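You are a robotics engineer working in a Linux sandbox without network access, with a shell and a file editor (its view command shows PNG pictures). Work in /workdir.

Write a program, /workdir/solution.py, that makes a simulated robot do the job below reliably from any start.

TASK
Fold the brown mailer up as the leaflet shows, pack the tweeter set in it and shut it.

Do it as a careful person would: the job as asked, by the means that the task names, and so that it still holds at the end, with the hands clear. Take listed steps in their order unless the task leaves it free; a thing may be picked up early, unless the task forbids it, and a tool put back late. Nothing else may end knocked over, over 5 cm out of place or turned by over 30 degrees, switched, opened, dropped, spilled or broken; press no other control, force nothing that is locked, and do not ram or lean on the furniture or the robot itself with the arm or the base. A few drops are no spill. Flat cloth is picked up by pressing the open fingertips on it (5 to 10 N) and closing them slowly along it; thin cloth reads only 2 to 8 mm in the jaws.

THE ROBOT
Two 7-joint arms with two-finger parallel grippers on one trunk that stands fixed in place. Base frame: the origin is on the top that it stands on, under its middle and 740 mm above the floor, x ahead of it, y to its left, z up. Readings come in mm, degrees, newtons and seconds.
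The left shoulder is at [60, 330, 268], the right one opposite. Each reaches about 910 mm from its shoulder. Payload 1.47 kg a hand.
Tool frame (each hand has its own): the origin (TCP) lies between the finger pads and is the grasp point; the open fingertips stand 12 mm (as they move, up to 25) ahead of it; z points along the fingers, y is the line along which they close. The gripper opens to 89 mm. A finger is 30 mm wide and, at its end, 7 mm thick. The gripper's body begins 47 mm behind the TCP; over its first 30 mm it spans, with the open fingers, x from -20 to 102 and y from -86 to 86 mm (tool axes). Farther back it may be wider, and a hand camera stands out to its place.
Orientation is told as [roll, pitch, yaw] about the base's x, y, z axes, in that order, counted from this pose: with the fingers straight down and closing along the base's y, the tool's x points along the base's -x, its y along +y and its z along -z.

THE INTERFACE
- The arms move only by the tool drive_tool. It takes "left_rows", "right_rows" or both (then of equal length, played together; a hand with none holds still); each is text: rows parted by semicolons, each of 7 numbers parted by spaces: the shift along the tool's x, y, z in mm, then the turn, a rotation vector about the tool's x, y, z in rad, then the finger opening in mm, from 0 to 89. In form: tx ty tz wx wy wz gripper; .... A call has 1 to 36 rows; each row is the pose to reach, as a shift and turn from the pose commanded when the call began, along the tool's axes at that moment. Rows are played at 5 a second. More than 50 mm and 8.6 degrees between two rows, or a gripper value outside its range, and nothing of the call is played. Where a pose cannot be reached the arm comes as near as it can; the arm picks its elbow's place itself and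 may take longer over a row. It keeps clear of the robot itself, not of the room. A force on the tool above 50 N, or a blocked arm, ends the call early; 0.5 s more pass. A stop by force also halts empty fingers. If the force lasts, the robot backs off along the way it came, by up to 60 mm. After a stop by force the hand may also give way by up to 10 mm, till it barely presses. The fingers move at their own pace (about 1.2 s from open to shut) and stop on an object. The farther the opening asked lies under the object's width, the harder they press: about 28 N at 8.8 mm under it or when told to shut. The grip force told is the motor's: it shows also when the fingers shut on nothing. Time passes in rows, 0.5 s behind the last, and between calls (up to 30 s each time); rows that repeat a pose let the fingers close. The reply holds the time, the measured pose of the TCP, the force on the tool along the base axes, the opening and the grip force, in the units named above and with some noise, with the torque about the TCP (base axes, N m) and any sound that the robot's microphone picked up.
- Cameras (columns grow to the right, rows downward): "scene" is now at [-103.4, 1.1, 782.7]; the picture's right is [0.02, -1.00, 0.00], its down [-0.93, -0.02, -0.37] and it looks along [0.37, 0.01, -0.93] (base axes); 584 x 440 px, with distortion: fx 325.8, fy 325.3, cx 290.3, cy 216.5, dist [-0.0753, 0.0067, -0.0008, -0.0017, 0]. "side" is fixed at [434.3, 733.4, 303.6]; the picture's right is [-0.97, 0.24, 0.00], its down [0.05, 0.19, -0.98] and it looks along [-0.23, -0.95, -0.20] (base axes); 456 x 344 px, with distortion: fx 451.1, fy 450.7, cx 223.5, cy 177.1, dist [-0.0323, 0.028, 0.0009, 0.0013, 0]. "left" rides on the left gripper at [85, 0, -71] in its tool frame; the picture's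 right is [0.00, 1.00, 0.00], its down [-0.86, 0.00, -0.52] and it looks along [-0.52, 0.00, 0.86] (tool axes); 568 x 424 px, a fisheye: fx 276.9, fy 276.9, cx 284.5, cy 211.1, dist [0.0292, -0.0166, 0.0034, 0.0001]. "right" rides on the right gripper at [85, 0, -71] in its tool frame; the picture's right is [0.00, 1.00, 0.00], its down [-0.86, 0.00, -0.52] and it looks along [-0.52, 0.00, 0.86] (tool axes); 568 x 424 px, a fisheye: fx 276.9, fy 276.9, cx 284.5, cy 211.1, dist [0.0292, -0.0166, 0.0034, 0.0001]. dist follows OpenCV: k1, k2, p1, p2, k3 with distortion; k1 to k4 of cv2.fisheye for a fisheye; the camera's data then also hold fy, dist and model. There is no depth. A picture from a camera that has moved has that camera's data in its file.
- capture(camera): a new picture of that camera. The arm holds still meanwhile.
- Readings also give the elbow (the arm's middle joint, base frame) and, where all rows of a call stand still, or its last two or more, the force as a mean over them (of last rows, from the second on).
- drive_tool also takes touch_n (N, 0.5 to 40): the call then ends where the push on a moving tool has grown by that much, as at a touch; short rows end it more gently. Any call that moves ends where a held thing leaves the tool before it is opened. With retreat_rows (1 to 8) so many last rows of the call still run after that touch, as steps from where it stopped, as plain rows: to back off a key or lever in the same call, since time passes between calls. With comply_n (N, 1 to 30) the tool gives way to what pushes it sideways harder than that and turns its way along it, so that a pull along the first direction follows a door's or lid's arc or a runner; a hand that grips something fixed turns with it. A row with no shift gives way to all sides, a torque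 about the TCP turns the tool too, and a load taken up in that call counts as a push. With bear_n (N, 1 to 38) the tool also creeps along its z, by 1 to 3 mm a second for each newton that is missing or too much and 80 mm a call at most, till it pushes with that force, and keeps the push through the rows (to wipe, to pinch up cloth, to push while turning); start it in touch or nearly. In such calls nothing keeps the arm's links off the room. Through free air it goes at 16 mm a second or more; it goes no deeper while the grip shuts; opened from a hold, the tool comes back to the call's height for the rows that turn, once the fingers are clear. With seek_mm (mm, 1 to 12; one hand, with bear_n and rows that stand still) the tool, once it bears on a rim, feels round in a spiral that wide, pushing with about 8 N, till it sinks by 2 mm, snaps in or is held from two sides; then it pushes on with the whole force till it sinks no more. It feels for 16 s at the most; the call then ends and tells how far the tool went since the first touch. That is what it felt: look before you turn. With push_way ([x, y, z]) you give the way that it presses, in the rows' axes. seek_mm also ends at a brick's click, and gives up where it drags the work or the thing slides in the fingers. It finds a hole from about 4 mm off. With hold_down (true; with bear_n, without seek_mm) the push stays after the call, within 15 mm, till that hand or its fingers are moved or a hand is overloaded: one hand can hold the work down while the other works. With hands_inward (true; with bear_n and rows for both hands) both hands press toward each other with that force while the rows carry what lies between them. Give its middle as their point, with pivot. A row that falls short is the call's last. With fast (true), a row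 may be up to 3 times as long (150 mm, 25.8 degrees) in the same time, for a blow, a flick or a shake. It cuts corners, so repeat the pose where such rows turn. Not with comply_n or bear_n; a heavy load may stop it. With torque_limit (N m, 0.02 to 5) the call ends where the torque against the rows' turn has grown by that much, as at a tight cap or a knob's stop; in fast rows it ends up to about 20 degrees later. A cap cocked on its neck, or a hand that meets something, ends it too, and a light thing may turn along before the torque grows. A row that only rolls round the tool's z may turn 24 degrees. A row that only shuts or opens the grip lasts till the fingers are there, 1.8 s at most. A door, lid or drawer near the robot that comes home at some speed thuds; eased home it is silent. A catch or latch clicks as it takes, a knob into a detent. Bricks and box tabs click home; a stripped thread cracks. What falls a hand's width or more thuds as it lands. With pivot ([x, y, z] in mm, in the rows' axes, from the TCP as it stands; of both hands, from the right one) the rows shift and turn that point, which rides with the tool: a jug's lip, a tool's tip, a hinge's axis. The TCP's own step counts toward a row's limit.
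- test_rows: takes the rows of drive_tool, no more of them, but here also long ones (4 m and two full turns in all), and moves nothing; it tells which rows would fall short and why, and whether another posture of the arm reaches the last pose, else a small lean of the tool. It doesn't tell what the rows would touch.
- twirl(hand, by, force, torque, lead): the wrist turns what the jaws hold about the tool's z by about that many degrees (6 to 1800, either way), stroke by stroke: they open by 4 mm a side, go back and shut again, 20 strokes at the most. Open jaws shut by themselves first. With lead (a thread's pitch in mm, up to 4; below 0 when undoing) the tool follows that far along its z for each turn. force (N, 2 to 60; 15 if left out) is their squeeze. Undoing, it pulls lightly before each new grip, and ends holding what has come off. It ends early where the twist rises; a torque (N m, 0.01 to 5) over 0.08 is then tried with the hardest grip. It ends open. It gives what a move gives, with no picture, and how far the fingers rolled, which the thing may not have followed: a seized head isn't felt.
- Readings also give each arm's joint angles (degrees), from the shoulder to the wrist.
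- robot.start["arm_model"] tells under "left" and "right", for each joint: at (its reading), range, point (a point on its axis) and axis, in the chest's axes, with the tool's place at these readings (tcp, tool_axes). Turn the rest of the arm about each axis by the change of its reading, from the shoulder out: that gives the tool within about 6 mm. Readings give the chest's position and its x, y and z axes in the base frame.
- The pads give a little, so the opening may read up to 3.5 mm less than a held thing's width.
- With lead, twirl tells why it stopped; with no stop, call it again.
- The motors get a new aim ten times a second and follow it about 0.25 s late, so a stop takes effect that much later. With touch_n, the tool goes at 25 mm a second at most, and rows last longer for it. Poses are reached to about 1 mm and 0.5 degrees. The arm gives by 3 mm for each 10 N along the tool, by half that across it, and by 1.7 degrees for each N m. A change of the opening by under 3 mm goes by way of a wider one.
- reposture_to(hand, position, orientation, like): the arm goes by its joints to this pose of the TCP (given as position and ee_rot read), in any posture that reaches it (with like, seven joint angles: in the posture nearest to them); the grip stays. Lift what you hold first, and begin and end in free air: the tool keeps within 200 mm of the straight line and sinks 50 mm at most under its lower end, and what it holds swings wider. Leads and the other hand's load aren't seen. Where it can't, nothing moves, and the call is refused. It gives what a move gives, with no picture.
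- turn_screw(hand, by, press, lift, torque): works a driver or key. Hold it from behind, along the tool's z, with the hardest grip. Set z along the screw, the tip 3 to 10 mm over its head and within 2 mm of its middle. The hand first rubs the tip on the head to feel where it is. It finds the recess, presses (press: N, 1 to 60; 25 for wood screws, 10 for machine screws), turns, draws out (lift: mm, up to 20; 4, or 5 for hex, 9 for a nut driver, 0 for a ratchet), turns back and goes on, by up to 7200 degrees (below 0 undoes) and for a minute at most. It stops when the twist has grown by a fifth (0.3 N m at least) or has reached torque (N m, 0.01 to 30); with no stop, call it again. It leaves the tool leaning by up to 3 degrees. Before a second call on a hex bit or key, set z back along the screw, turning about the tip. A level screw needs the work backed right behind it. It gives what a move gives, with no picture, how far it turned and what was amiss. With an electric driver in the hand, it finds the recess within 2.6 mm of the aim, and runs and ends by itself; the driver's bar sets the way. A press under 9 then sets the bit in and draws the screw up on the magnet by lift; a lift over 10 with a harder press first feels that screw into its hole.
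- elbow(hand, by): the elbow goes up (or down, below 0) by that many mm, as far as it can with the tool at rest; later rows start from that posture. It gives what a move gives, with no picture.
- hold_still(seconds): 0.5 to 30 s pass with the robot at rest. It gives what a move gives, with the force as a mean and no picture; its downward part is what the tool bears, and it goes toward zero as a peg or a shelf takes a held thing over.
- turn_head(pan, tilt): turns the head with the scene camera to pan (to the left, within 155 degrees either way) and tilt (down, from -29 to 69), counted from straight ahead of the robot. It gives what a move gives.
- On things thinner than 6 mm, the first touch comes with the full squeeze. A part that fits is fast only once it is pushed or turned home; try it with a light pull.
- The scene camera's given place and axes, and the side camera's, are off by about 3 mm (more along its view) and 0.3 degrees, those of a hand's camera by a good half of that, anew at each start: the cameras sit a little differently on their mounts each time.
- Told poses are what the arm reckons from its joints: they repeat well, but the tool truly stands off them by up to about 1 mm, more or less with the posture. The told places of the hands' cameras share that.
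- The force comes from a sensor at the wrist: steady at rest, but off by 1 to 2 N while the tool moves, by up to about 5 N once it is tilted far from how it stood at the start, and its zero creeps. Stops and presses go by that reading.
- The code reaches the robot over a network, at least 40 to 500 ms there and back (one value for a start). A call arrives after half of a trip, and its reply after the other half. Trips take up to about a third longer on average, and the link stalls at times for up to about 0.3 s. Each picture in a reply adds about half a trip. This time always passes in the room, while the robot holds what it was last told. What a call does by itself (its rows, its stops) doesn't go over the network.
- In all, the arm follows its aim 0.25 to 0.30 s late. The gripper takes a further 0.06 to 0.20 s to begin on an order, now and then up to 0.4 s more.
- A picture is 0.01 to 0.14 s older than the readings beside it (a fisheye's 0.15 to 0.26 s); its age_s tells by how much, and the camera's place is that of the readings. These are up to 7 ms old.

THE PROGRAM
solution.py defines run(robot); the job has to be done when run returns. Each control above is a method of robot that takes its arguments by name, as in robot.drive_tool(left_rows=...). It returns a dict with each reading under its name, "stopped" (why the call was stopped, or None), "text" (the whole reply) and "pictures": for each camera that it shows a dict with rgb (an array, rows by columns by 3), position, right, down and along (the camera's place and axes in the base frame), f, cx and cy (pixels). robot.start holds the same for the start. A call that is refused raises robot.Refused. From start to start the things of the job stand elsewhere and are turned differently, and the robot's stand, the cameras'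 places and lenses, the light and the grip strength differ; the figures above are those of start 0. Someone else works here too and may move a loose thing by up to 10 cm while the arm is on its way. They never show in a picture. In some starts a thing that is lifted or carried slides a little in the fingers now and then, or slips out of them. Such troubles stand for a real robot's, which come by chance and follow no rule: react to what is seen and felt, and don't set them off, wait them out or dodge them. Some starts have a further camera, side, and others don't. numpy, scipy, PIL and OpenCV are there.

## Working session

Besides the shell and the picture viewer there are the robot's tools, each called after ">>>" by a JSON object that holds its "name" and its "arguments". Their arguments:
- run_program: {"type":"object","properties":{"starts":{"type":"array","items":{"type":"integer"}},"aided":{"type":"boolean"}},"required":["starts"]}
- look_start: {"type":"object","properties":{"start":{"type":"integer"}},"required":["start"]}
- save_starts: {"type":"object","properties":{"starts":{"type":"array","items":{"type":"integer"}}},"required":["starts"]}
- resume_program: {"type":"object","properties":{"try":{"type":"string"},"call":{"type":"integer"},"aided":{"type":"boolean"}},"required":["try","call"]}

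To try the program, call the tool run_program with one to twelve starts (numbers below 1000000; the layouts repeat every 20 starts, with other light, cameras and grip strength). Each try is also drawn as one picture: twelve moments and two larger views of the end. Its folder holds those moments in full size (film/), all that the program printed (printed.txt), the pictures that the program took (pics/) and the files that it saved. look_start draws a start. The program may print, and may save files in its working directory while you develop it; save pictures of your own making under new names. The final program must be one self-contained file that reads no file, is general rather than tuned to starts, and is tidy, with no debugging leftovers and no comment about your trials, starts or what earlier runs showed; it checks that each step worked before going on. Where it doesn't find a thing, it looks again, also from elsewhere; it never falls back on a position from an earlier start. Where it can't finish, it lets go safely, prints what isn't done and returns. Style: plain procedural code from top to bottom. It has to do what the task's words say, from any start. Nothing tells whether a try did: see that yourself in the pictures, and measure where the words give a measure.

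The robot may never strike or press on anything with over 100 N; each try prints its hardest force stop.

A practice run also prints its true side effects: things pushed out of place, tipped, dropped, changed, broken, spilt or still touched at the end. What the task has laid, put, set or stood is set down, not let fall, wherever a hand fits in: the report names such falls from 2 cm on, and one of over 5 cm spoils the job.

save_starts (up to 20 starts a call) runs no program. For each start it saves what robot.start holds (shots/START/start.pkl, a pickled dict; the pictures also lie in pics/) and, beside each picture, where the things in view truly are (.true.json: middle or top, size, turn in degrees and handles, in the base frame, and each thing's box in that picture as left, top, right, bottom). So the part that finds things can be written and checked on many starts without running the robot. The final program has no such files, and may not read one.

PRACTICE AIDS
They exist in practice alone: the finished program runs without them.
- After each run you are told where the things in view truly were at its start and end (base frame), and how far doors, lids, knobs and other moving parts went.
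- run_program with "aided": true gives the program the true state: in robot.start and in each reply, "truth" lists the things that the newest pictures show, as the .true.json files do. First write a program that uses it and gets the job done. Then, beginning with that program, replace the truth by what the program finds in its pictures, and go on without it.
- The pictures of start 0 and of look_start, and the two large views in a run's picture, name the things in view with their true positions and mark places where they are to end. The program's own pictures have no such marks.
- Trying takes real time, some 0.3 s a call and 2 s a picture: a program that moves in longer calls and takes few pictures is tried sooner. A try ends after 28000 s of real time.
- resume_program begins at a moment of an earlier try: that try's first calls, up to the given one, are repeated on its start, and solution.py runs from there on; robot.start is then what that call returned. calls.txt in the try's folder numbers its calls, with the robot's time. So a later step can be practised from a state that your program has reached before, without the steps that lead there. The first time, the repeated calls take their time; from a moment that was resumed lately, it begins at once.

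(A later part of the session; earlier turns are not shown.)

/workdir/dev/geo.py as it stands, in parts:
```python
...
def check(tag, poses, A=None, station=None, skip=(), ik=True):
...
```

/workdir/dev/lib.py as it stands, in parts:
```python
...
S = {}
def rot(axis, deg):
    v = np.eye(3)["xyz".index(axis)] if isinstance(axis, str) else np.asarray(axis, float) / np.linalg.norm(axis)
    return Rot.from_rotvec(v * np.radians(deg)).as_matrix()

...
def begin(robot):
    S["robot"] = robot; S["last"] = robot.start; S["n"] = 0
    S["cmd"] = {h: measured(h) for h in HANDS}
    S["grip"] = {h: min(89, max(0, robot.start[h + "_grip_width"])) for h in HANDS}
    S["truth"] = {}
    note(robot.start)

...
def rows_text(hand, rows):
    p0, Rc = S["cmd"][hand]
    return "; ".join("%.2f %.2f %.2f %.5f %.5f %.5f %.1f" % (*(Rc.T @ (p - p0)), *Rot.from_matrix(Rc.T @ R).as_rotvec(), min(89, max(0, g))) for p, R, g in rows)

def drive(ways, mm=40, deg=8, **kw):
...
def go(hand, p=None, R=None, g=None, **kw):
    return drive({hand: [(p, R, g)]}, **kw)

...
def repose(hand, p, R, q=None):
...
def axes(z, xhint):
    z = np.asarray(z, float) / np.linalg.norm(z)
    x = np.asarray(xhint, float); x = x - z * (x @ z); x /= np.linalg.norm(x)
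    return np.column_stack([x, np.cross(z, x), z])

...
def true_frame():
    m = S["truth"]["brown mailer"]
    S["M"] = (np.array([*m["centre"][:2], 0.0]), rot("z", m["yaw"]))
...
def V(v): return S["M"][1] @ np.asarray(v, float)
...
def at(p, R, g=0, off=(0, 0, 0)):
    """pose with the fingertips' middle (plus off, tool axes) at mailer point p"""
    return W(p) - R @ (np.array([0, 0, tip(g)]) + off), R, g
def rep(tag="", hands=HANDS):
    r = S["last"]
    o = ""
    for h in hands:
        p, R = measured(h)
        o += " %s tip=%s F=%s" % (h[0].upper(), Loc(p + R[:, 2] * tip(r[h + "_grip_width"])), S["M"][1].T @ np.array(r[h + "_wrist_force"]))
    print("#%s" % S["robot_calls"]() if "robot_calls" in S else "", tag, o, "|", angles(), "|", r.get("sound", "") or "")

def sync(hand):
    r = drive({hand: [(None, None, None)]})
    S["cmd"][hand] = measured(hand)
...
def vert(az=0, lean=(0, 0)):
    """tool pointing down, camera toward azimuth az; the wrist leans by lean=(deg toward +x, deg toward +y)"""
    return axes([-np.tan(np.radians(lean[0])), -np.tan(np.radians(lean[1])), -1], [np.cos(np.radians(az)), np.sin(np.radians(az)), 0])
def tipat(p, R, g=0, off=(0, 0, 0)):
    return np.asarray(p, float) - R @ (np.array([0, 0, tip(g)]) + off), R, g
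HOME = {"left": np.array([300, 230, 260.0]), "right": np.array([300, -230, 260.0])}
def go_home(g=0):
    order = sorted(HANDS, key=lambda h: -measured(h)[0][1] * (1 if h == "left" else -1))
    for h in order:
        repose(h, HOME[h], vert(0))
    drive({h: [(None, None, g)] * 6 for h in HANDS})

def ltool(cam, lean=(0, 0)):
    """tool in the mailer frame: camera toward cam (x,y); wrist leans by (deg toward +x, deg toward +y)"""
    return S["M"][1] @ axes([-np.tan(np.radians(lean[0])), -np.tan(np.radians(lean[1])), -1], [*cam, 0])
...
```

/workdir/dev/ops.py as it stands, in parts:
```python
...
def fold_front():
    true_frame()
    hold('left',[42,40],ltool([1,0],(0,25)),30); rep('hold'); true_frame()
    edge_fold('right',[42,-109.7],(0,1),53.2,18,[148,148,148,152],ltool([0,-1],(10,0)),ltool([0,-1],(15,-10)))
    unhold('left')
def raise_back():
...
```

```bash
cd /workdir; cat dev/ops.py; cat solution.py; cat dev/geo.py
```

```text
from lib import *
from lib import print
import geo
def gap(): return geo.dist(geo.cloud(*measured('left'),S['grip']['left']),*measured('right'),S['grip']['right'])
def side(p,R,n,g=0):
    """pose with the bottom edge of the fingers' side that looks along n (mailer frame) at p"""
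    return at(p,R,g,np.array([15*np.sign(R[:,0]@V([*n[:2],0])),0,0]))
def hold(h,p,R,n):
    drive({h:[at([*p,110],R),at([*p,18],R)]}); sync(h)
    go(h,*at([*p,-3],R),touch_n=3,mm=2)
    p0=S['cmd'][h]
    drive({h:[(None,None,None)]*8},bear_n=n,hold_down=True,push_way=[float(v) for v in R.T@[0,0,-1]])
    S['cmd'][h]=(np.r_[p0[0][:2],measured(h)[0][2]-0.3*n],p0[1])
def unhold(h,up=110,aside=(0,0)):
    p,R=measured(h)
    go(h,S['cmd'][h][0]+[0,0,25],mm=10); sync(h)
    go(h,S['cmd'][h][0]+V([*aside,up-25]))
def press_edge(h,n3,P,f0):
    r=go(h,S['cmd'][h][0]+V(n3)*14,touch_n=min(P,3),mm=1)
    for i in range(5):
        f=-(force(h)-f0)@n3
        if f>P*0.85: break
        drive({h:[(S['cmd'][h][0]+V(n3)*min(5,(P-f)/2.8),None,None)]*2})
    rep('  push %.1f'%f,[h])
def edge_fold(h,p,n,L,P,tops,R,Rlate,r=43):
    """lift the flap whose free edge is at p (n: toward the crease, L away) and fold it to top degrees"""
    n3=np.array([*n,0.]); up=np.array([0,0,1.]); p=np.array([*p,0.]); crease=p+[0,0,1.5]+n3*L
    drive({h:[side(p-7*n3+[0,0,100],R,n),side(p-7*n3+[0,0,8],R,n)]}); sync(h); f0=force(h)
    go(h,*side(p-7*n3+[0,0,-3],R,n),touch_n=2,mm=1)
    low=S['cmd'][h][0]
    press_edge(h,n3,P,f0); p0=S['cmd'][h][0]
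    arc=lambda a,slack=0,drop=0:(p0+V(n3*(L*(1-np.cos(np.radians(a)))-slack)+up*(L*np.sin(np.radians(a))-drop)),R,0)
    drive({h:[arc(a) for a in (8,16,24,30)]}); rep('first',[h])
    drive({h:[(low+[0,0,15],R,0),(low,R,0)]}); rep('low',[h])
    press_edge(h,n3,P*0.5,f0); p0=S['cmd'][h][0]
    def late(a):
        t=np.radians(a); u=np.interp(a,[50,100],[0,1]); RR=R@Rot.from_rotvec(u*Rot.from_matrix(R.T@Rlate).as_rotvec()).as_matrix()
        if a<90: return side(crease-n3*(L*np.cos(t)-np.interp(a,[20,60],[P*0.17,0.5]))+up*(L*np.sin(t)-(L-r)),RR,n)
        return side(crease-n3*(r*np.cos(t)-0.5*np.sin(t))+up*(r*np.sin(t)-1.5*np.cos(t)),RR,n)
    drive({h:[late(a) for a in (20,26,33,40,50)]}); rep('early',[h]); back=50
    for top in tops:
        drive({h:[late(a) for a in np.arange(back+10,top,10)]+[late(top)]*2}); rep('top',[h])
        back=top*0.5-15
        drive({h:[late(a) for a in np.arange(top,back,-12)]+[late(back)]}); rep('back',[h])
    drive({h:[(late(back)[0]+V(-n3*10+up*10),None,None),(late(back)[0]+V(-n3*10+up*90),None,None)]}); sync(h); rep('off',[h])
def fold_front():
    true_frame()
    hold('left',[42,40],ltool([1,0],(0,25)),30); rep('hold'); true_frame()
    edge_fold('right',[42,-109.7],(0,1),53.2,18,[148,148,148,152],ltool([0,-1],(10,0)),ltool([0,-1],(15,-10)))
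    unhold('left')
def raise_back():
    true_frame()
    go('left',*at([0,285,130],ltool([0,1],(12,0))))
    hold('right',[10,150],ltool([1,0],(0,-22)),30); rep('hold'); true_frame()
    edge_fold('left',[10,265],(0,-1),45.8,18,[120],ltool([0,1],(12,0)),ltool([0,1],(15,5)),36)
    unhold('right')
    true_frame()
    hold('right',[78,-15],ltool([0,-1],(35,-5)),25); rep('hold'); true_frame()
    def pose(a,el,g,r=162.7,d=20):
        t=np.radians(a); R=S['M'][1]@rot('x',el-90)@axes([-np.tan(np.radians(15)),0,-1],[-1,0,0])
        c=np.array([-20,56.5+r*np.cos(t),1.5+r*np.sin(t)]); u=np.array([0,np.cos(np.radians(el)),np.sin(np.radians(el))])
        return at(c+u*d,R,0)[:2]+(g,)
    drive({'left':[pose(0,60,36,d=90),pose(0,60,36,d=55)]}); sync('left')
    drive({'left':[pose(0,60,36)]},mm=10); drive({'left':[pose(0,60,0)]}); rep('pinched',['left']); print(S['last']['left_grip_width'])
    el=lambda a: np.interp(a,[0,110,148],[60,95,108])
    for A in (np.arange(5,31,5),np.arange(36,61,6),np.arange(66,91,6),np.arange(96,115,6)):
        drive({'left':[pose(a,el(a),0,r=np.interp(a,[90,114],[162.7,161])) for a in A]}); rep('arc %g'%A[-1],['left'])
    print(gap())
    unhold('right',120,(90,-60)); rep('holder off',['left'])
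    for A in (np.arange(118,131,4),np.arange(134,149,3.5)):
        drive({'left':[pose(a,el(a),0,r=161) for a in A]}); rep('arc %g'%A[-1],['left'])
    drive({'left':[pose(a,np.interp(a,[82,148],[82,108]),0,r=162) for a in np.arange(142,81,-6)]}); rep('back',['left'])
    drive({'left':[pose(82,82,40)]}); drive({'left':[pose(82,82,40,d=90)]}); sync('left'); rep('off')
import sys; sys.path.insert(0,'/workdir/dev')
from ops import *
from lib import print
def run(robot):
    begin(robot); true_frame()
    fold_front()
    raise_back()
"""offline clearance checks"""
import numpy as np, itertools
from scipy.spatial.transform import Rotation as Rot
from kin import fk, natural
def tip(g):
    s = (g / 2 - 9) / 55
    return 12 + 55 * np.sqrt(1 - s * s) - 42.0
def rot(axis, deg):
    return Rot.from_rotvec(np.eye(3)["xyz".index(axis)] * np.radians(deg)).as_matrix()
def boxes(g):
    t = tip(g); B = []
    for s in (-1, 1):
        def yb(a, b): return sorted([s * a, s * b])
        B.append(("tip", (-15, 15), yb(g/2, g/2+7), (t-19, t)))
        B.append(("fing", (-15, 15), yb(g/2, g/2+11.5), (t-46, t-19)))
        B.append(("link", (-15, 15), yb(0 if g < 20 else g/2, g/2+20), (t-60, t-46)))
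        B.append(("link2", (-15, 15), yb(0 if g < 20 else 20, g/2+44), (t-80, t-63)))
    B += [("body", (-22, 28), (-50, 50), (-80, -45)), ("body2", (-33, 35), (-46, 46), (-150, -80)), ("rear", (-58, -33), (-18, 18), (-118, -80)),
          ("cam", (78, 108), (-14, 14), (-97, -67)), ("stalk", (35, 85), (-8, 8), (-125, -90)), ("flange", (-37, 37), (-37, 45), (-188, -150)), ("l6", (-42, 42), (-42, 42), (-298, -188))]
    return [(n, np.array([np.mean(x), np.mean(y), np.mean(z)]), np.array([np.ptp(x), np.ptp(y), np.ptp(z)]) / 2) for n, x, y, z in B]
def surf(c, h, step=6):
    ax = [np.linspace(-a, a, max(2, int(2 * a / step) + 2)) for a in h]
    P = np.array(np.meshgrid(*ax)).reshape(3, -1).T
    return P[(np.abs(np.abs(P) - h) < 1e-9).any(1)] + c
_c = {}
def cloud(p, R, g):
    k = round(g)
    if k not in _c: _c[k] = np.vstack([surf(c, h, 5 if h.max() < 30 else 10) for n, c, h in boxes(k)])
    return _c[k] @ R.T + p
def dist(P, p, R, g, skip=()):
    Q = (P - p) @ R; best = (1e9, "")
    for n, c, h in boxes(g):
        if n in skip: continue
        d = np.abs(Q - c) - h
        v = (np.linalg.norm(np.maximum(d, 0), axis=1) + np.minimum(d.max(1), 0)).min()
        best = min(best, (round(float(v), 1), n))
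    return best
def mast():
    P = []
    for z in np.arange(0, 600, 8):
        r = 50 if z < 60 else 20
        P += [[-103 * z / 783 + r * np.cos(a), r * np.sin(a), z] for a in np.arange(0, 6.28, .25)]
    P += list(surf(np.array([35, 0, 80]), np.array([35, 25, 10])))
    for y in (-330, 330):
        for z in np.arange(0, 320, 10):
            r = 63 if z < 15 else 50
            P += [[60 + r * np.cos(a), y + r * np.sin(a), z] for a in np.arange(0, 6.28, .2)]
    return np.array(P)
MAST = mast()
import cv2
def fill(poly, step=4):
    poly = np.array(poly, np.float32); lo, hi = poly.min(0), poly.max(0)
    P = [(x, y) for x in np.arange(lo[0], hi[0], step) for y in np.arange(lo[1], hi[1], step) if cv2.pointPolygonTest(poly, (float(x), float(y)), False) >= 0]
    for a, b in zip(poly, np.roll(poly, -1, 0)):
        P += [a + (b - a) * u for u in np.linspace(0, 1, int(np.linalg.norm(b - a) / 2) + 2)]
    return np.c_[np.array(P), np.full(len(P), 1.5)]
def rect(x0, x1, y0, y1): return [(x0, y0), (x1, y0), (x1, y1), (x0, y1)]
PAN = {"base": (None, None, None, rect(-98.3, 98.3, -56.5, 56.5)),
       "FW": ("base", (0, -56.5), (-1, 0), rect(-95, 95, -109.7, -56.5)), "BW": ("base", (0, 56.5), (1, 0), rect(-95, 95, 56.5, 109.3)),
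       "LID": ("BW", (0, 109.3), (1, 0), rect(-87, 87, 109.3, 219.2)),
       "TF": ("LID", (0, 219.2), (1, 0), [(-82.5, 219.2), (82.5, 219.2), (82.5, 248), (77, 260), (65, 265), (-65, 265), (-77, 260), (-82.5, 248)])}
for s, c in ((1, "r"), (-1, "l")):
    m = lambda L: [(s * x, y) for x, y in L]
    PAN[c + "fe"] = ("FW", (95 * s, 0), (0, -s), m([(95, -58), (147.5, -58), (147.5, -90), (124, -104), (95, -106)]))
    PAN[c + "be"] = ("BW", (95 * s, 0), (0, -s), m([(95, 58), (147.5, 58), (147.5, 90), (124, 104), (95, 106)]))
    PAN[c + "o"] = ("base", (98.3 * s, 0), (0, -s), m(rect(98.3, 151.3, -56, 56)))
    PAN[c + "t"] = (c + "o", (151.3 * s, 0), (0, -s), m(rect(151.3, 158, -53.5, 53.5)))
    PAN[c + "i"] = (c + "t", (158 * s, 0), (0, -s), m([(158, -53), (208.5, -50.5), (208.5, 50.5), (158, 53)]))
    PAN[c + "w"] = ("LID", (87 * s, 0), (0, -s), m([(87, 111), (100, 116), (122, 138), (132, 158), (132, 196), (87, 215)]))
FILL = {k: fill(v[3]) for k, v in PAN.items()}
def folded(P, name, A):
    P = np.array(P, float)
    while PAN[name][0]:
        par, o, ax, _ = PAN[name]; o = np.array([*o, 1.5])
        P = (P - o) @ Rot.from_rotvec(np.array([*ax, 0]) * np.radians(A.get(name, 0))).as_matrix().T + o
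        name = par
    return P
def card(A, station):
    return {k: folded(FILL[k], k, A) @ rot("z", station[2]).T + [station[0], station[1], 0] for k in PAN}
def check(tag, poses, A=None, station=None, skip=(), ik=True):
    out = tag + ":"
    for h, (p, R, g) in poses.items():
        C = cloud(p, R, g)
        out += " %s[mast %s" % (h[0], dist(MAST, p, R, g)[0])
        out += " z%.0f" % cloud(p, R, g)[((C - p) @ R)[:, 2] < tip(g) - 45][:, 2].min()
        out += " x%.0f" % (C[:, 0] - 0.3 * C[:, 2])[C[:, 2] < 280].max()
        if ik:
            q, e = natural(h, p, R); out += " J4=%.0f J6=%.0f J7=%.0f%s" % (q[3], q[5], q[6], " FAIL" if e > 0.01 else "")
        if A is not None:
            D = sorted((dist(P, p, R, g), k) for k, P in card(A, station).items() if k not in skip and P[:, 2].max() > 5)
            out += " " + " ".join("%s-%s %.0f" % (k, d[1], d[0] - 1.5) for d, k in D[:3] if d[0] < 25)
        out += "]"
    if len(poses) == 2: out += " hands %s" % (dist(cloud(*poses["left"]), *poses["right"]),)
    print(out)
```

View /workdir/start0/pics/000_scene.png

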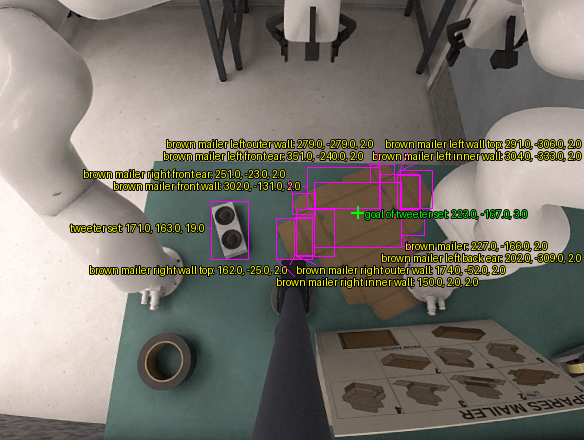

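```bash
cd /workdir; cat runs/019_start7/log.txt | cut -c1-220 | tail -30; ls runs/019_start7 runs/019_start7/film; cat dev/kin.py; cat dev/cam.py; cat dev/mont.py; cat dev/last; nproc
```

```text
 first  L tip=[  9.5 275.5  22.5] F=[ 2.7 16.9  2.2] | M=[218.0, -142.0, 2.0] 2 tilt0 FW=83.5 lt=1.1 TF=26.2 | 
 low  L tip=[ 10.7 286.6   1. ] F=[-0.2  0.2 -0.3] | M=[218.0, -142.0, 2.0] 2 tilt0 FW=83.5 lt=1.1 TF=7.4 | 
   push 10.9  L tip=[ 11.  280.9   1. ] F=[ 2.2 11.3  3. ] | M=[218.0, -142.0, 2.0] 2 tilt0 FW=83.5 lt=1.1 TF=7.4 | 
  !! off left [0.3 5.5 0.2] [] []
 early  L tip=[ 10.4 268.1  27. ] F=[ 0.6 13.6  6.1] | M=[218.0, -142.0, 2.0] 2 tilt0 FW=83.5 lt=1.1 TF=44.8 | 
 top  L tip=[ 10.5 218.1  31.2] F=[0.2 5.1 0.8] | M=[218.0, -142.0, 2.0] 2 tilt0 FW=83.5 lt=1.1 TF=120.4 | 
 back  L tip=[ 10.7 265.7  24.1] F=[0.  0.1 0.1] | M=[219.0, -142.0, 2.0] 2 tilt0 FW=83.5 lt=1.1 TF=60.9 | 
 off  L tip=[ 10.5 275.4 114. ] F=[-0.1  0.6  0. ] | M=[219.0, -142.0, 2.0] 2 tilt0 FW=83.5 lt=1.1 TF=60.9 | 
 hold  L tip=[ 15.2 275.3 113.9] F=[-0.1  0.1  0. ] R tip=[ 78.5 -14.6   4.6] F=[-5.6 -2.4 24.4] | M=[218.0, -142.0, 2.0] 2 tilt0 FW=83.5 lfe=-11.6 rfe=-11.6 TF=60.9 | 
 pinched  L tip=[-20.3 229.2  18.9] F=[-0.5  0.  -0.2] | M=[219.0, -142.0, 2.0] 2 tilt0 FW=83.5 lfe=-11.6 rfe=-11.6 TF=59.8 | 
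2.9
 arc 30  L tip=[-20.5 203.9  99.8] F=[ 1.4 -3.9 -4.9] | M=[219.0, -142.0, 2.0] 2 tilt0 FW=83.5 BW=22.8 lfe=-11.6 rfe=-11.6 LID=8.6 TF=38.5 | 
  !! off left [ -2.3  46.5 -37.2] [] ["left hand out of reach, approached as far as the arm can: row 2 (row 2: the arm would meet the robot's body; short by 3.0 mm and 0.0 degrees)"]
 arc 60  L tip=[-20.9 185.9 125.1] F=[-0.9  0.  -2.8] | M=[219.0, -142.0, 2.0] 2 tilt0 FW=83.4 BW=33.1 lfe=-11.6 rfe=-11.6 LID=8.7 TF=32.5 | 
  !! off left [ -5.5 134.2 -58.8] [] ["left hand out of reach, approached as far as the arm can: row 1 (row 1: the arm would meet the robot's body; short by 18.0 mm and 2.0 degrees)"]
 arc 90  L tip=[-20.9 185.  126.1] F=[-0.2 -0.6 -3.3] | M=[219.0, -142.0, 2.0] 2 tilt0 FW=83.4 BW=33.6 lfe=-11.6 rfe=-11.6 LID=8.8 TF=31.7 | 
  !! off left [ -8.  205.6 -42.9] [] ["left hand out of reach, approached as far as the arm can: row 1 (row 1: the arm would meet the robot's body; short by 18.0 mm and 2.0 degrees)"]
 arc 114  L tip=[-20.9 185.  126.2] F=[-0.2 -0.7 -3.5] | M=[219.0, -142.0, 2.0] 2 tilt0 FW=83.4 BW=33.6 lfe=-11.6 rfe=-11.6 LID=8.8 TF=31.6 | 
(185.1, 'body2')
 holder off  L tip=[-20.2 185.4 126.7] F=[-0.4  0.4 -0.4] | M=[221.0, -157.0, 14.0] 2 tilt12 FW=83.1 BW=15.8 rfe=-11.6 ro=0.5 LID=1.9 TF=43.7 | 
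  !! off left [ -8.8 248.  -18. ] [] ["left hand out of reach, approached as far as the arm can: row 1 (row 1: the arm would meet the robot's body; short by 12.0 mm and 1.0 degrees)"]
 arc 130  L tip=[-20.2 185.4 126.7] F=[-0.2  0.1 -0.2] | M=[221.0, -157.0, 14.0] 2 tilt12 FW=83.1 BW=15.8 rfe=-11.6 ro=0.5 LID=1.9 TF=43.7 | 
  !! off left [-10.1 285.6  21.2] [] ["left hand out of reach, approached as far as the arm can: row 1 (row 1: the arm would meet the robot's body; short by 12.0 mm and 1.0 degrees)"]
 arc 148  L tip=[-20.2 185.4 126.7] F=[-0.2  0.1 -0.5] | M=[221.0, -157.0, 14.0] 2 tilt12 FW=83.1 BW=15.8 rfe=-11.6 ro=0.5 LID=1.9 TF=43.7 | 
  !! off left [ -7.7 233.9 -55.4] [] ["left hand out of reach, approached as far as the arm can: row 8 (row 8: the arm would meet the robot's body; short by 19.0 mm and 2.0 degrees)"]
 back  L tip=[-19.5 306.  129.8] F=[ 1.8 -0.4 -0.1] | M=[256.0, -41.0, 38.0] 8 tilt15 FW=83.1 BW=12 rfe=-11.6 lo=4.9 ro=0.5 LID=-0.8 TF=32.4 | 
  !! off left [ -7.8 233.7 -56.2] [] []
  !! off left [  -7.9  226.2 -122.9] [] ["left hand out of reach, approached as far as the arm can: row 1 (row 1: the arm would meet the robot's body; short by 32.0 mm and 0.0 degrees)"]
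  !! off left [  -7.7  226.1 -122.9] [] []
 off  L tip=[-19.7 308.4 132.8] F=[-0.3 -0.2 -0.1] R tip=[168.3 -75.1 116. ] F=[ 0.1 -0.3 -0.5] | M=[259.0, -40.0, 3.0] 13 tilt2 FW=83 BW=11.7 lfe=-9.4 rfe=-11.6 TF=50.6 | 
runs/019_start7:
calls.txt
film
film.png
log.txt
printed.txt
solution.py
trace.txt

runs/019_start7/film:
00_74s.png
01_81s.png
02_92s.png
03_97s.png
04_111s.png
05_119s.png
06_133s.png
07_141s.png
08_159s.png
09_170s.png
10_190s.png
11_198s.png
import numpy as np
from scipy.spatial.transform import Rotation as Rot
LO = np.array([-175, -116, -175, -3, -175, -95, -175.0])
HI = np.array([175, 118, 175, 181, 175, 178, 175.0])
LINKS = np.array([[0, 0, 0], [0, 0, 0], [0, 0, 293], [52.5, 0, 0], [-77.5, 0, 342.5], [0, 0, 0], [-76, 0, 97], [0, 0, 149.8]], float)
def fk(hand, q):
    s = -1.0 if hand == "left" else 1.0
    p = np.array([60.0, -330.0 * s, 268.0]); R = np.eye(3)
    pts = np.zeros((7, 3)); axs = np.zeros((7, 3)); frames=[]
    for j, a in enumerate(np.radians(q)):
        p = p + R @ LINKS[j]
        pts[j] = p
        if j % 2 == 0:
            c, n = np.cos(a * s), np.sin(a * s)
            axs[j] = R[:, 2] * s
            R = R @ np.array([[c, -n, 0], [n, c, 0], [0, 0, 1]])
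        else:
            c, n = np.cos(a), np.sin(a)
            axs[j] = R[:, 1]
            R = R @ np.array([[c, 0, n], [0, 1, 0], [-n, 0, c]])
        frames.append(R)
    return p + R @ LINKS[7], R * [-1, -1, 1], pts, axs, frames
def ik(hand, p, R, q0, pull=0.3, iters=60):
    q = np.array(q0, float)
    for it in range(iters):
        p1, R1, pts, axs, _ = fk(hand, q)
        e = np.r_[(p - p1) / 300, Rot.from_matrix(R @ R1.T).as_rotvec()]
        J = np.vstack([np.cross(axs, p1 - pts).T / 300, axs.T])
        Ji = J.T @ np.linalg.inv(J @ J.T + 1e-4 * np.eye(6))
        u = (q - (LO + HI) / 2) / ((HI - LO) / 2)
        g = -np.radians(q) * [0, 0, 1, 0, 0.3, 0, 0] - 3 * u ** 9
        dq = Ji @ e + (np.eye(7) - Ji @ J) @ g * (pull if it < iters - 8 else 0)
        dq *= min(1, 0.35 / (np.abs(dq).max() + 1e-9))
        q = np.clip(q + np.degrees(dq), LO + 1, HI - 1)
        if np.abs(dq).max() < 2e-4 and np.abs(e).max() < 1e-3: break
    return q, float(np.linalg.norm(e))
def natural(hand, p, R):
    s = -1.0 if hand == "left" else 1.0
    w = p - R[:, 2] * 247
    az = np.degrees(np.arctan2(w[1] + 330 * s, w[0] - 60)) * s
    best = None
    for q7 in (-120, 0, 120):
        q, e = ik(hand, p, R, [az, -15, 0, 125, 0, 70, q7])
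        u = (q - (LO + HI) / 2) / ((HI - LO) / 2)
        c = e * 1000 + (q[2] / 90) ** 2 + 0.3 * (q[4] / 90) ** 2 + (u ** 8).sum()
        if best is None or c < best[0]: best = (c, q, e)
    return best[1], best[2]
import numpy as np, cv2, json
def load(path):
    d=json.load(open(path.replace('.png','.json'))); d['rgb']=cv2.imread(path)[:,:,::-1].copy(); return d
def project(pic,P):
    P=np.asarray(P,float); d=P-np.array(pic['position'],float)
    x,y,z=d@np.array(pic['right']),d@np.array(pic['down']),d@np.array(pic['along'])
    k=list(pic.get('dist') or [0]*5); fy=pic.get('fy',pic['f'])
    if pic.get('model')=='fisheye':
        r=np.hypot(x,y)+1e-9; t=np.arctan2(r,z); t2=t*t
        s=t*(1+t2*(k[0]+t2*(k[1]+t2*(k[2]+t2*k[3]))))/r
        u,v=x*s,y*s; ok=t<1.25
    else:
        zz=np.maximum(z,1e-3); a,b=x/zz,y/zz; r2=a*a+b*b; g=1+r2*(k[0]+r2*(k[1]+r2*k[4]))
        u=a*g+2*k[2]*a*b+k[3]*(r2+2*a*a); v=b*g+k[2]*(r2+2*b*b)+2*k[3]*a*b; ok=(z>0)&(r2<2.0)
    return np.stack([np.where(ok,u*pic['f']+pic['cx'],-1e3),np.where(ok,v*fy+pic['cy'],-1e3)],-1)
def ortho(pic,c,yaw,x0,x1,y0,y1,res=0.5,z=3):
    a=np.radians(yaw); X,Y=np.meshgrid(np.arange(x0,x1,res),np.arange(y1,y0,-res))
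    P=np.stack([c[0]+X*np.cos(a)-Y*np.sin(a),c[1]+X*np.sin(a)+Y*np.cos(a),X*0+z],-1)
    uv=project(pic,P).astype(np.float32)
    return cv2.remap(pic['rgb'],uv[...,0],uv[...,1],cv2.INTER_CUBIC)
def grid(im,x0,x1,y0,y1,res,step=20):
    im=im.copy()
    for x in np.arange(np.ceil(x0/step)*step,x1,step):
        cv2.putText(im,'%d'%x,(int((x-x0)/res)-10,12),0,0.35,(255,255,0))
        for y in np.arange(np.ceil(y0/step)*step,y1,step):
            cv2.circle(im,(int((x-x0)/res),int((y1-y)/res)),1,(255,0,0) if x and y else (0,0,255),-1)
    for y in np.arange(np.ceil(y0/step)*step,y1,step):
        cv2.putText(im,'%d'%y,(0,int((y1-y)/res)+4),0,0.35,(255,255,0))
    return im
import sys
from PIL import Image, ImageDraw
# usage: mont.py cols scale files...
cols=int(sys.argv[1]); sc=float(sys.argv[2]); fs=sys.argv[3:]
ims=[Image.open(f).convert('RGB') for f in fs]
W=int(max(i.size[0] for i in ims)*sc); H=int(max(i.size[1] for i in ims)*sc)
M=Image.new('RGB',(W*cols,H*((len(ims)+cols-1)//cols)))
for k,(f,i) in enumerate(zip(fs,ims)):
    i=i.resize((int(i.size[0]*sc),int(i.size[1]*sc)),Image.LANCZOS)
    ImageDraw.Draw(i).text((3,3),f.split('/')[-1],fill=(255,255,0))
    M.paste(i,((k%cols)*W,(k//cols)*H))
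M.save('/workdir/v.png')
#!/bin/bash
ls -d /workdir/runs/* | tail -1
2
```

```bash
cd /workdir; cat > solution.py <<'E'
import sys; sys.path.insert(0,'/workdir/dev')
from ops import *
from lib import print
import re
def run(robot):
    begin(robot); true_frame()
    repose('right',[300,-450,300],vert(0))
    repose('left',HOME['left'],vert(0))
    first=True
    for az in (0,30,60):
        u=np.array([np.cos(np.radians(az)),np.sin(np.radians(az)),0])
        for z in (10,160):
            o='az %d z %d:'%(az,z)
            for cam in (0,-60,-120,-180):
                R=vert(az+cam)
                a=np.array([330,u[1]*120,0]); b=u*200 if az<60 else np.array([170,100,0])
                rows=[tipat(a+[0,0,z],vert((az+cam)/2)),tipat(a+[0,0,z],R)]
                ds=np.arange(250,20,-10) if az==0 else np.arange(220 if az==30 else 160,20,-10)
                rows+=[tipat(u*d+[0,0,z],R) for d in ds]
                r=robot.test_rows(left_rows=rows_text('left',rows))
                if first: print(r['text'][:600]); first=False
                m=re.search(r'row (\d+): ([^;]*); short by ([\d.]+)',r['text'])
                o+='  cam%d: %s'%(cam, 'ok' if not m else '%s %s'%(ds[int(m[1])-3]+float(m[3]) if int(m[1])>2 else 'early',m[2][-14:]))
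            print(o)
E
cat > /tmp/a.py <<'E'
import sys; sys.path.insert(0,'/workdir/dev')
import os; os.chdir('/tmp')
from lib import *
import lib, geo
print=lib._print
st=(215,-140,0); S['M']=(np.array([215,-140,0.]),np.eye(3))
def pose(a,el,x,lean,r=162.7,d=20):
    t=np.radians(a); R=S['M'][1]@rot('x',el-90)@axes([-np.tan(np.radians(lean)),0,-1],[1,0,0])
    c=np.array([x,56.5+r*np.cos(t),1.5+r*np.sin(t)]); u=np.array([0,np.cos(np.radians(el)),np.sin(np.radians(el))])
    return at(c+u*d,R,0)
for hp,cam,lean in (((78,-15),(0,-1),(35,-5)),((60,-25),(0,-1),(35,-5)),((60,-25),(0,-1),(42,0)),((70,-30),(0,-1),(40,0)),((70,-20),(1,0),(28,0))):
  for a in (100,110):
    geo.check('%s %s %d'%(hp,lean,a),{'left':pose(a,88,-30,0),'right':at([*hp,3],ltool(cam,lean))},dict(FW=83,BW=a-6,LID=9,TF=20),st,skip=('TF',))
E
python3 /tmp/a.py
```

```text
(78, -15) (35, -5) 100: l[mast 149.4 z227 x211 J4=124 J6=57 J7=74 LID-tip 19] r[mast 214.5 z28 x440 J4=137 J6=60 J7=100 rw-rear 3 rfe-body 11 FW-body 20] hands (110.9, 'flange')
(78, -15) (35, -5) 110: l[mast 125.3 z220 x213 J4=119 J6=56 J7=74 LID-tip 19] r[mast 214.5 z28 x440 J4=137 J6=60 J7=100 rw-rear -6 rfe-body 11 LID-body2 14] hands (105.6, 'flange')
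(60, -25) (35, -5) 100: l[mast 149.4 z227 x211 J4=124 J6=57 J7=74 LID-tip 19] r[mast 194.1 z28 x422 J4=141 J6=59 J7=99 rfe-body 1 FW-body 6 rw-rear 10] hands (99.3, 'flange')
(60, -25) (35, -5) 110: l[mast 125.3 z220 x213 J4=119 J6=56 J7=74 LID-tip 19] r[mast 194.1 z28 x422 J4=141 J6=59 J7=99 rw-rear -10 rfe-body 1 FW-body 6] hands (91.7, 'flange')
(60, -25) (42, 0) 100: l[mast 149.4 z227 x211 J4=124 J6=57 J7=74 LID-tip 19] r[mast 194.9 z20 x458 J4=133 J6=67 J7=102 rfe-body 4 rw-rear 5 FW-body 11] hands (122.7, 'flange')
(60, -25) (42, 0) 110: l[mast 125.3 z220 x213 J4=119 J6=56 J7=74 LID-tip 19] r[mast 194.9 z20 x458 J4=133 J6=67 J7=102 rw-rear -10 rfe-body 4 FW-body 11] hands (117.1, 'flange')
(70, -30) (40, 0) 100: l[mast 149.4 z227 x211 J4=124 J6=57 J7=74 LID-tip 19] r[mast 200.2 z23 x457 J4=134 J6=66 J7=102 rfe-body 0 FW-tip 10 rw-rear 11] hands (123.2, 'flange')
(70, -30) (40, 0) 110: l[mast 125.3 z220 x213 J4=119 J6=56 J7=74 LID-tip 19] r[mast 200.2 z23 x457 J4=134 J6=66 J7=102 rw-rear -5 rfe-body 0 FW-tip 10] hands (117.6, 'flange')
(70, -20) (28, 0) 100: l[mast 149.4 z227 x211 J4=124 J6=57 J7=74 LID-tip 19] r[mast 204.4 z33 x419 J4=144 J6=53 J7=15 rfe-link2 1 rw-body2 4 FW-link2 4] hands (77.8, 'l6')
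(70, -20) (28, 0) 110: l[mast 125.3 z220 x213 J4=119 J6=56 J7=74 LID-tip 19] r[mast 204.4 z33 x419 J4=144 J6=53 J7=15 rw-body2 -19 LID-body -0 rfe-link2 1] hands (74.0, 'l6')
```

>>> {"name": "resume_program", "arguments": {"try": "014_start7", "call": 36, "aided": true}}

```text
start 7: the program ran to its end; ended at 79 s after 26 calls; force stops 0; side effects: none; picture: runs/020_start7/film.png
truly, at the start (base frame, mm): brown mailer middle [246.0, -151.0, 2.0], turned 79.0 degrees; tweeter set middle [205.0, 242.0, 19.0], turned 65.0 degrees; brown mailer inside top [242.0, -150.0, 3.0], turned 79.0 degrees; brown mailer right inner wall middle [280.0, 30.0, 2.0], turned to 0.0 degrees (shut 90.0, open 0.0); brown mailer left front ear middle [305.0, -283.0, 2.0], turned to -0.0 degrees (shut 90.0, open 0.0); brown mailer right wall top middle [275.0, 1.0, 2.0], turned to 0.0 degrees (shut 90.0, open 0.0); brown mailer right front ear middle [349.0, -48.0, 2.0], turned to -0.0 degrees (shut 90.0, open 0.0); brown mailer right outer wall middle [269.0, -28.0, 2.0], turned to -0.0 degrees (shut 90.0, open 0.0); brown mailer front wall middle [328.0, -166.0, 2.0], turned to 0.0 degrees (shut 90.0, open 0.0); brown mailer left wall top middle [218.0, -303.0, 2.0], turned to 0.0 degrees (shut 90.0, open 0.0); brown mailer left outer wall middle [224.0, -274.0, 2.0], turned to -0.0 degrees (shut 90.0, open 0.0); brown mailer left inner wall middle [213.0, -332.0, 2.0], turned to 0.0 degrees (shut 90.0, open 0.0); brown mailer right back ear middle [188.0, -18.0, 2.0], turned to 0.0 degrees (shut 90.0, open 0.0); brown mailer left back ear middle [144.0, -254.0, 2.0], turned to 0.0 degrees (shut 90.0, open 0.0); brown mailer right lid wing middle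 [103.0, -16.0, 2.0], turned to 0.0 degrees (shut 90.0, open 0.0); brown mailer back wall middle [165.0, -136.0, 2.0], turned to -0.0 degrees (shut 90.0, open 0.0)
truly, at the end (base frame, mm): brown mailer middle [218.0, -142.0, 2.0], turned 2.0 degrees; tweeter set middle [205.0, 242.0, 19.0], turned 65.0 degrees; brown mailer inside top [217.0, -138.0, 3.0], turned 2.0 degrees; brown mailer tuck flap middle [210.0, 100.0, 2.0], turned to -0.0 degrees (shut 90.0, open 0.0); brown mailer right lid wing middle [319.0, 27.0, 2.0], turned to 0.0 degrees (shut 90.0, open 0.0); brown mailer lid middle [212.0, 22.0, 2.0], turned to 0.1 degrees (shut 90.0, open 0.0); brown mailer right front ear middle [340.0, -220.0, 2.0], turned to -0.1 degrees (shut 90.0, open 0.0); brown mailer front wall middle [220.0, -225.0, 2.0], turned to -0.4 degrees (shut 90.0, open 0.0); brown mailer left lid wing middle [106.0, 20.0, 2.0], turned to 0.1 degrees (shut 90.0, open 0.0); brown mailer right back ear middle [335.0, -57.0, 2.0], turned to 0.0 degrees (shut 90.0, open 0.0); brown mailer back wall middle [215.0, -59.0, 2.0], turned to 0.2 degrees (shut 90.0, open 0.0); brown mailer left front ear middle [100.0, -228.0, 2.0], turned to 0.3 degrees (shut 90.0, open 0.0); brown mailer right outer wall middle [342.0, -138.0, 2.0], turned to 0.0 degrees (shut 90.0, open 0.0); brown mailer right wall top middle [372.0, -137.0, 2.0], turned to -0.0 degrees (shut 90.0, open 0.0); brown mailer left back ear middle [95.0, -64.0, 2.0], turned to 0.1 degrees (shut 90.0, open 0.0); brown mailer right inner wall middle [402.0, -136.0, 2.0], turned to -0.0 degrees (shut 90.0, open 0.0)
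truly, parts that move: brown mailer right inner wall turns from 90 (shut) to 0 (open) degrees: 0 at the start, 0 to 0 on the way, -0 at the end; brown mailer left front ear turns from 90 (shut) to 0 (open) degrees: -0 at the start, -0 to 0.3 on the way, 0.3 at the end; brown mailer right wall top turns from 90 (shut) to 0 (open) degrees: 0 at the start, 0 to 0 on the way, -0 at the end; brown mailer right front ear turns from 90 (shut) to 0 (open) degrees: -0 at the start, -0.1 to -0 on the way, -0.1 at the end; brown mailer right outer wall turns from 90 (shut) to 0 (open) degrees: -0 at the start, -0 to -0 on the way, 0 at the end; brown mailer front wall turns from 90 (shut) to 0 (open) degrees: 0 at the start, -0.4 to 0 on the way, -0.4 at the end; brown mailer left wall top turns from 90 (shut) to 0 (open) degrees: 0 at the start, 0 to 1.2 on the way, 1.2 at the end; brown mailer left outer wall turns from 90 (shut) to 0 (open) degrees: -0 at the start, -0 to 0.1 on the way, 0.1 at the end
```

```bash
cd /workdir; cat $(dev/last)/log.txt | cut -c1-600
```

```text
repose right [-26.5 -42.2  -0.1 140.6  -0.1  81.6 -26.5] [-27.5 -42.3   0.6 140.6   0.4  81.6 -27.1] [-0.8 -0.3  0.5] None
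repose left [ 22.5 -44.3   0.1 148.3   0.1  76.   22.6] [ 21.9 -44.4   0.5 148.3   0.6  76.   21.8] [-0.1 -0.3  0.2] None
left hand would fall short: row 22, 23, 24, 25 (row 22: the arm would meet the robot's body; short by 12.0 mm and 0.0 degrees; no clear posture reaches the last pose from here)
az 0 z 10:  cam0: 72.0 e robot's body  cam-60: 84.0 e robot's body  cam-120: 88.0 e robot's body  cam-180: 124.0 e robot's body
az 0 z 160:  cam0: ok  cam-60: ok  cam-120: 36.0 e robot's body  cam-180: 85.0 e robot's body
az 30 z 10:  cam0: 72.0 e robot's body  cam-60: 84.0 e robot's body  cam-120: 87.0 e robot's body  cam-180: 129.0 e robot's body
az 30 z 160:  cam0: 37.0 e robot's body  cam-60: ok  cam-120: 39.0 e robot's body  cam-180: 89.0 e robot's body
az 60 z 10:  cam0: 168.0 e robot's body  cam-60: 82.0 e robot's body  cam-120: 87.0 e robot's body  cam-180: 128.0 e robot's body
az 60 z 160:  cam0: ok  cam-60: 40.0 e robot's body  cam-120: 50.0 e robot's body  cam-180: ok
```

```bash
cd /workdir; cat >> dev/lib.py <<'E'

def split(h, p, R):
    """lean (rotation vector) and the camera's azimuth counted from the arm's own direction"""
    ax = np.cross([0, 0, -1.0], R[:, 2]); s = np.linalg.norm(ax)
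    lean = ax / max(s, 1e-9) * np.arctan2(s, -R[2, 2])
    x = Rot.from_rotvec(-lean).apply(R[:, 0])
    return lean, (np.degrees(np.arctan2(x[1], x[0])) - armaz(h, p, R[:, 2]) + 180) % 360 - 180
def armaz(h, p, z):
    w = p - 247 * z
    return np.degrees(np.arctan2(w[1] - (330 if h == "left" else -330), w[0] - 60))
def flight(h, p, R, g, start=None):
    p0, Ra = start or S["cmd"][h]
    (l0, a0), (l1, a1) = split(h, p0, Ra), split(h, p, R)
    n = int(abs(a1 - a0) / 30) + 1; out = []
    for u in np.arange(1, n + 1) / n:
        q = p0 + (p - p0) * u; L = Rot.from_rotvec(l0 + (l1 - l0) * u).as_matrix()
        out.append((q, L @ vert(a0 + (a1 - a0) * u + armaz(h, q, -L[:, 2])), g))
    return out
def fly(h, p, R, g=0):
    return drive({h: flight(h, p, R, g)})
E
python3 - <<'E'
import re
s=open('/workdir/dev/ops.py').read()
s=s.replace("""    drive({h:[at([*p,110],R),at([*p,18],R)]}); sync(h)""","""    fly(h,*at([*p,110],R)); go(h,*at([*p,18],R)); sync(h)""")
s=s.replace("""    drive({'left':[pose(0,60,36,d=90),pose(0,60,36,d=55)]}); sync('left')""","""    fly('left',*pose(0,60,36,d=110)); go('left',*pose(0,60,36,d=55)); sync('left')""")
s=s.replace("np.arange(96,115,6)","np.arange(96,109,6)").replace("np.arange(118,131,4)","np.arange(112,131,4.5)")
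s=s.replace("""    drive({'left':[pose(a,np.interp(a,[82,148],[82,108]),0,r=162) for a in np.arange(142,81,-6)]}); rep('back',['left'])
""","""    for i in range(2):
        drive({'left':[pose(a,el(a),0,r=161) for a in np.arange(142,111,-6)]}); rep('back',['left'])
        drive({'left':[pose(a,el(a),0,r=161) for a in np.arange(118,151,4)]}); rep('again',['left'])
    drive({'left':[pose(a,np.interp(a,[82,148],[82,108]),0,r=162) for a in np.arange(142,81,-6)]}); rep('back',['left'])
""")
s+='''
def station(x,y,yaw): S['M']=(np.array([x,y,0.]),rot('z',yaw))
def carry(h,xm,cam,path,lean=0):
    """pinch the front wall and slide the box along path"""
    true_frame()
    R=S['M'][1]@rot('x',5)@axes([-np.tan(np.radians(lean)),0,-1],[cam,0,0]); R0_=S['M'][1].T@R
    c=np.array([xm,-59,28.])
    fly(h,*at(c+[0,-8,130],R,40)); go(h,*at(c+[0,-4,40],R,0)[:2],40); sync(h)
    go(h,*at(c,R,0)[:2],40); go(h,g=0); rep('FW pinched %.1f'%S['last'][h+'_grip_width'],[h])
    way=[]
    for st in path:
        station(*st); way.append(at(c+[0,0,0.5],S['M'][1]@R0_))
    drive({h:way},mm=15,deg=4); rep('carried',[h])
    go(h,g=40); go(h,S['cmd'][h][0]+V([0,-8,130])); sync(h); rep('off')
'''
open('/workdir/dev/ops.py','w').write(s)
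E
cat > solution.py <<'E'
import sys; sys.path.insert(0,'/workdir/dev')
from ops import *
from lib import print
def run(robot):
    begin(robot); true_frame()
    fold_front()
    raise_back()
    go('left',S['cmd']['left'][0]+[40,0,30])
    go('right',S['cmd']['right'][0]+[0,0,120])
    repose('right',[380,-400,280],vert(0))
    fly('left',np.array([260,-190,290.]),vert(0),40)
    carry('left',25,1,[(280,-130,0),(290,-60,-30),(280,0,-60),(225,0,-90)])
    go('left',S['cmd']['left'][0]+[0,0,120])
    go_home()
    rep('end')
E
```

```text
(no output)
```

>>> {"name": "resume_program", "arguments": {"try": "014_start7", "call": 36, "aided": true}}

```text
start 7: the program ran to its end; ended at 254 s after 100 calls; force stops 0; side effects: none; picture: runs/021_start7/film.png
truly, at the start (base frame, mm): brown mailer middle [246.0, -151.0, 2.0], turned 79.0 degrees; tweeter set middle [205.0, 242.0, 19.0], turned 65.0 degrees; brown mailer inside top [242.0, -150.0, 3.0], turned 79.0 degrees; brown mailer right inner wall middle [280.0, 30.0, 2.0], turned to 0.0 degrees (shut 90.0, open 0.0); brown mailer left front ear middle [305.0, -283.0, 2.0], turned to -0.0 degrees (shut 90.0, open 0.0); brown mailer right wall top middle [275.0, 1.0, 2.0], turned to 0.0 degrees (shut 90.0, open 0.0); brown mailer right front ear middle [349.0, -48.0, 2.0], turned to -0.0 degrees (shut 90.0, open 0.0); brown mailer right outer wall middle [269.0, -28.0, 2.0], turned to -0.0 degrees (shut 90.0, open 0.0); brown mailer front wall middle [328.0, -166.0, 2.0], turned to 0.0 degrees (shut 90.0, open 0.0); brown mailer left wall top middle [218.0, -303.0, 2.0], turned to 0.0 degrees (shut 90.0, open 0.0); brown mailer left outer wall middle [224.0, -274.0, 2.0],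 turned to -0.0 degrees (shut 90.0, open 0.0); brown mailer left inner wall middle [213.0, -332.0, 2.0], turned to 0.0 degrees (shut 90.0, open 0.0); brown mailer right back ear middle [188.0, -18.0, 2.0], turned to 0.0 degrees (shut 90.0, open 0.0); brown mailer left back ear middle [144.0, -254.0, 2.0], turned to 0.0 degrees (shut 90.0, open 0.0); brown mailer right lid wing middle [103.0, -16.0, 2.0], turned to 0.0 degrees (shut 90.0, open 0.0); brown mailer back wall middle [165.0, -136.0, 2.0], turned to -0.0 degrees (shut 90.0, open 0.0)
truly, at the end (base frame, mm): brown mailer middle [224.0, -3.0, 2.0], turned -91.0 degrees; tweeter set middle [228.0, 284.0, 19.0], turned 83.0 degrees; brown mailer inside top [228.0, -3.0, 3.0], turned -91.0 degrees; brown mailer right lid wing middle [315.0, -111.0, 105.0], turned to -0.5 degrees (shut 90.0, open 0.0); brown mailer left lid wing middle [317.0, 102.0, 105.0], turned to 0.3 degrees (shut 90.0, open 0.0); brown mailer tuck flap middle [340.0, -5.0, 177.0], turned to -0.2 degrees (shut 90.0, open 0.0); brown mailer right back ear middle [287.0, -124.0, 25.0], turned to -1.1 degrees (shut 90.0, open 0.0); brown mailer left back ear middle [290.0, 115.0, 25.0], turned to -1.1 degrees (shut 90.0, open 0.0); brown mailer right inner wall middle [221.0, -188.0, 2.0], turned to -0.0 degrees (shut 90.0, open 0.0); brown mailer left inner wall middle [226.0, 181.0, 3.0], turned to 0.3 degrees (shut 90.0, open 0.0); brown mailer lid middle [315.0, -5.0, 104.0], turned to 0.9 degrees (shut 90.0, open 0.0); brown mailer right wall top middle [222.0, -158.0, 2.0], turned to -0.0 degrees (shut 90.0, open 0.0); brown mailer left wall top middle [226.0, 151.0, 2.0], turned to 0.5 degrees (shut 90.0, open 0.0); brown mailer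 right outer wall middle [222.0, -128.0, 2.0], turned to 0.1 degrees (shut 90.0, open 0.0); brown mailer left outer wall middle [225.0, 122.0, 2.0], turned to 0.4 degrees (shut 90.0, open 0.0); brown mailer right front ear middle [158.0, -122.0, 26.0], turned to -11.6 degrees (shut 90.0, open 0.0)
truly, parts that move: brown mailer right inner wall turns from 90 (shut) to 0 (open) degrees: 0 at the start, 0 to 0 on the way, -0 at the end; brown mailer left front ear turns from 90 (shut) to 0 (open) degrees: -0 at the start, -29.1 to 0.3 on the way, -11.6 at the end; brown mailer right wall top turns from 90 (shut) to 0 (open) degrees: 0 at the start, 0 to 0 on the way, -0 at the end; brown mailer right front ear turns from 90 (shut) to 0 (open) degrees: -0 at the start, -29.1 to -0 on the way, -11.6 at the end; brown mailer right outer wall turns from 90 (shut) to 0 (open) degrees: -0 at the start, -0 to 0.4 on the way, 0.1 at the end; brown mailer front wall turns from 90 (shut) to 0 (open) degrees: 0 at the start, -0.4 to 147.6 on the way, 83.6 at the end; brown mailer left wall top turns from 90 (shut) to 0 (open) degrees: 0 at the start, 0 to 1.1 on the way, 0.5 at the end; brown mailer left outer wall turns from 90 (shut) to 0 (open) degrees: -0 at the start, -0 to 0.4 on the way, 0.4 at the end
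```

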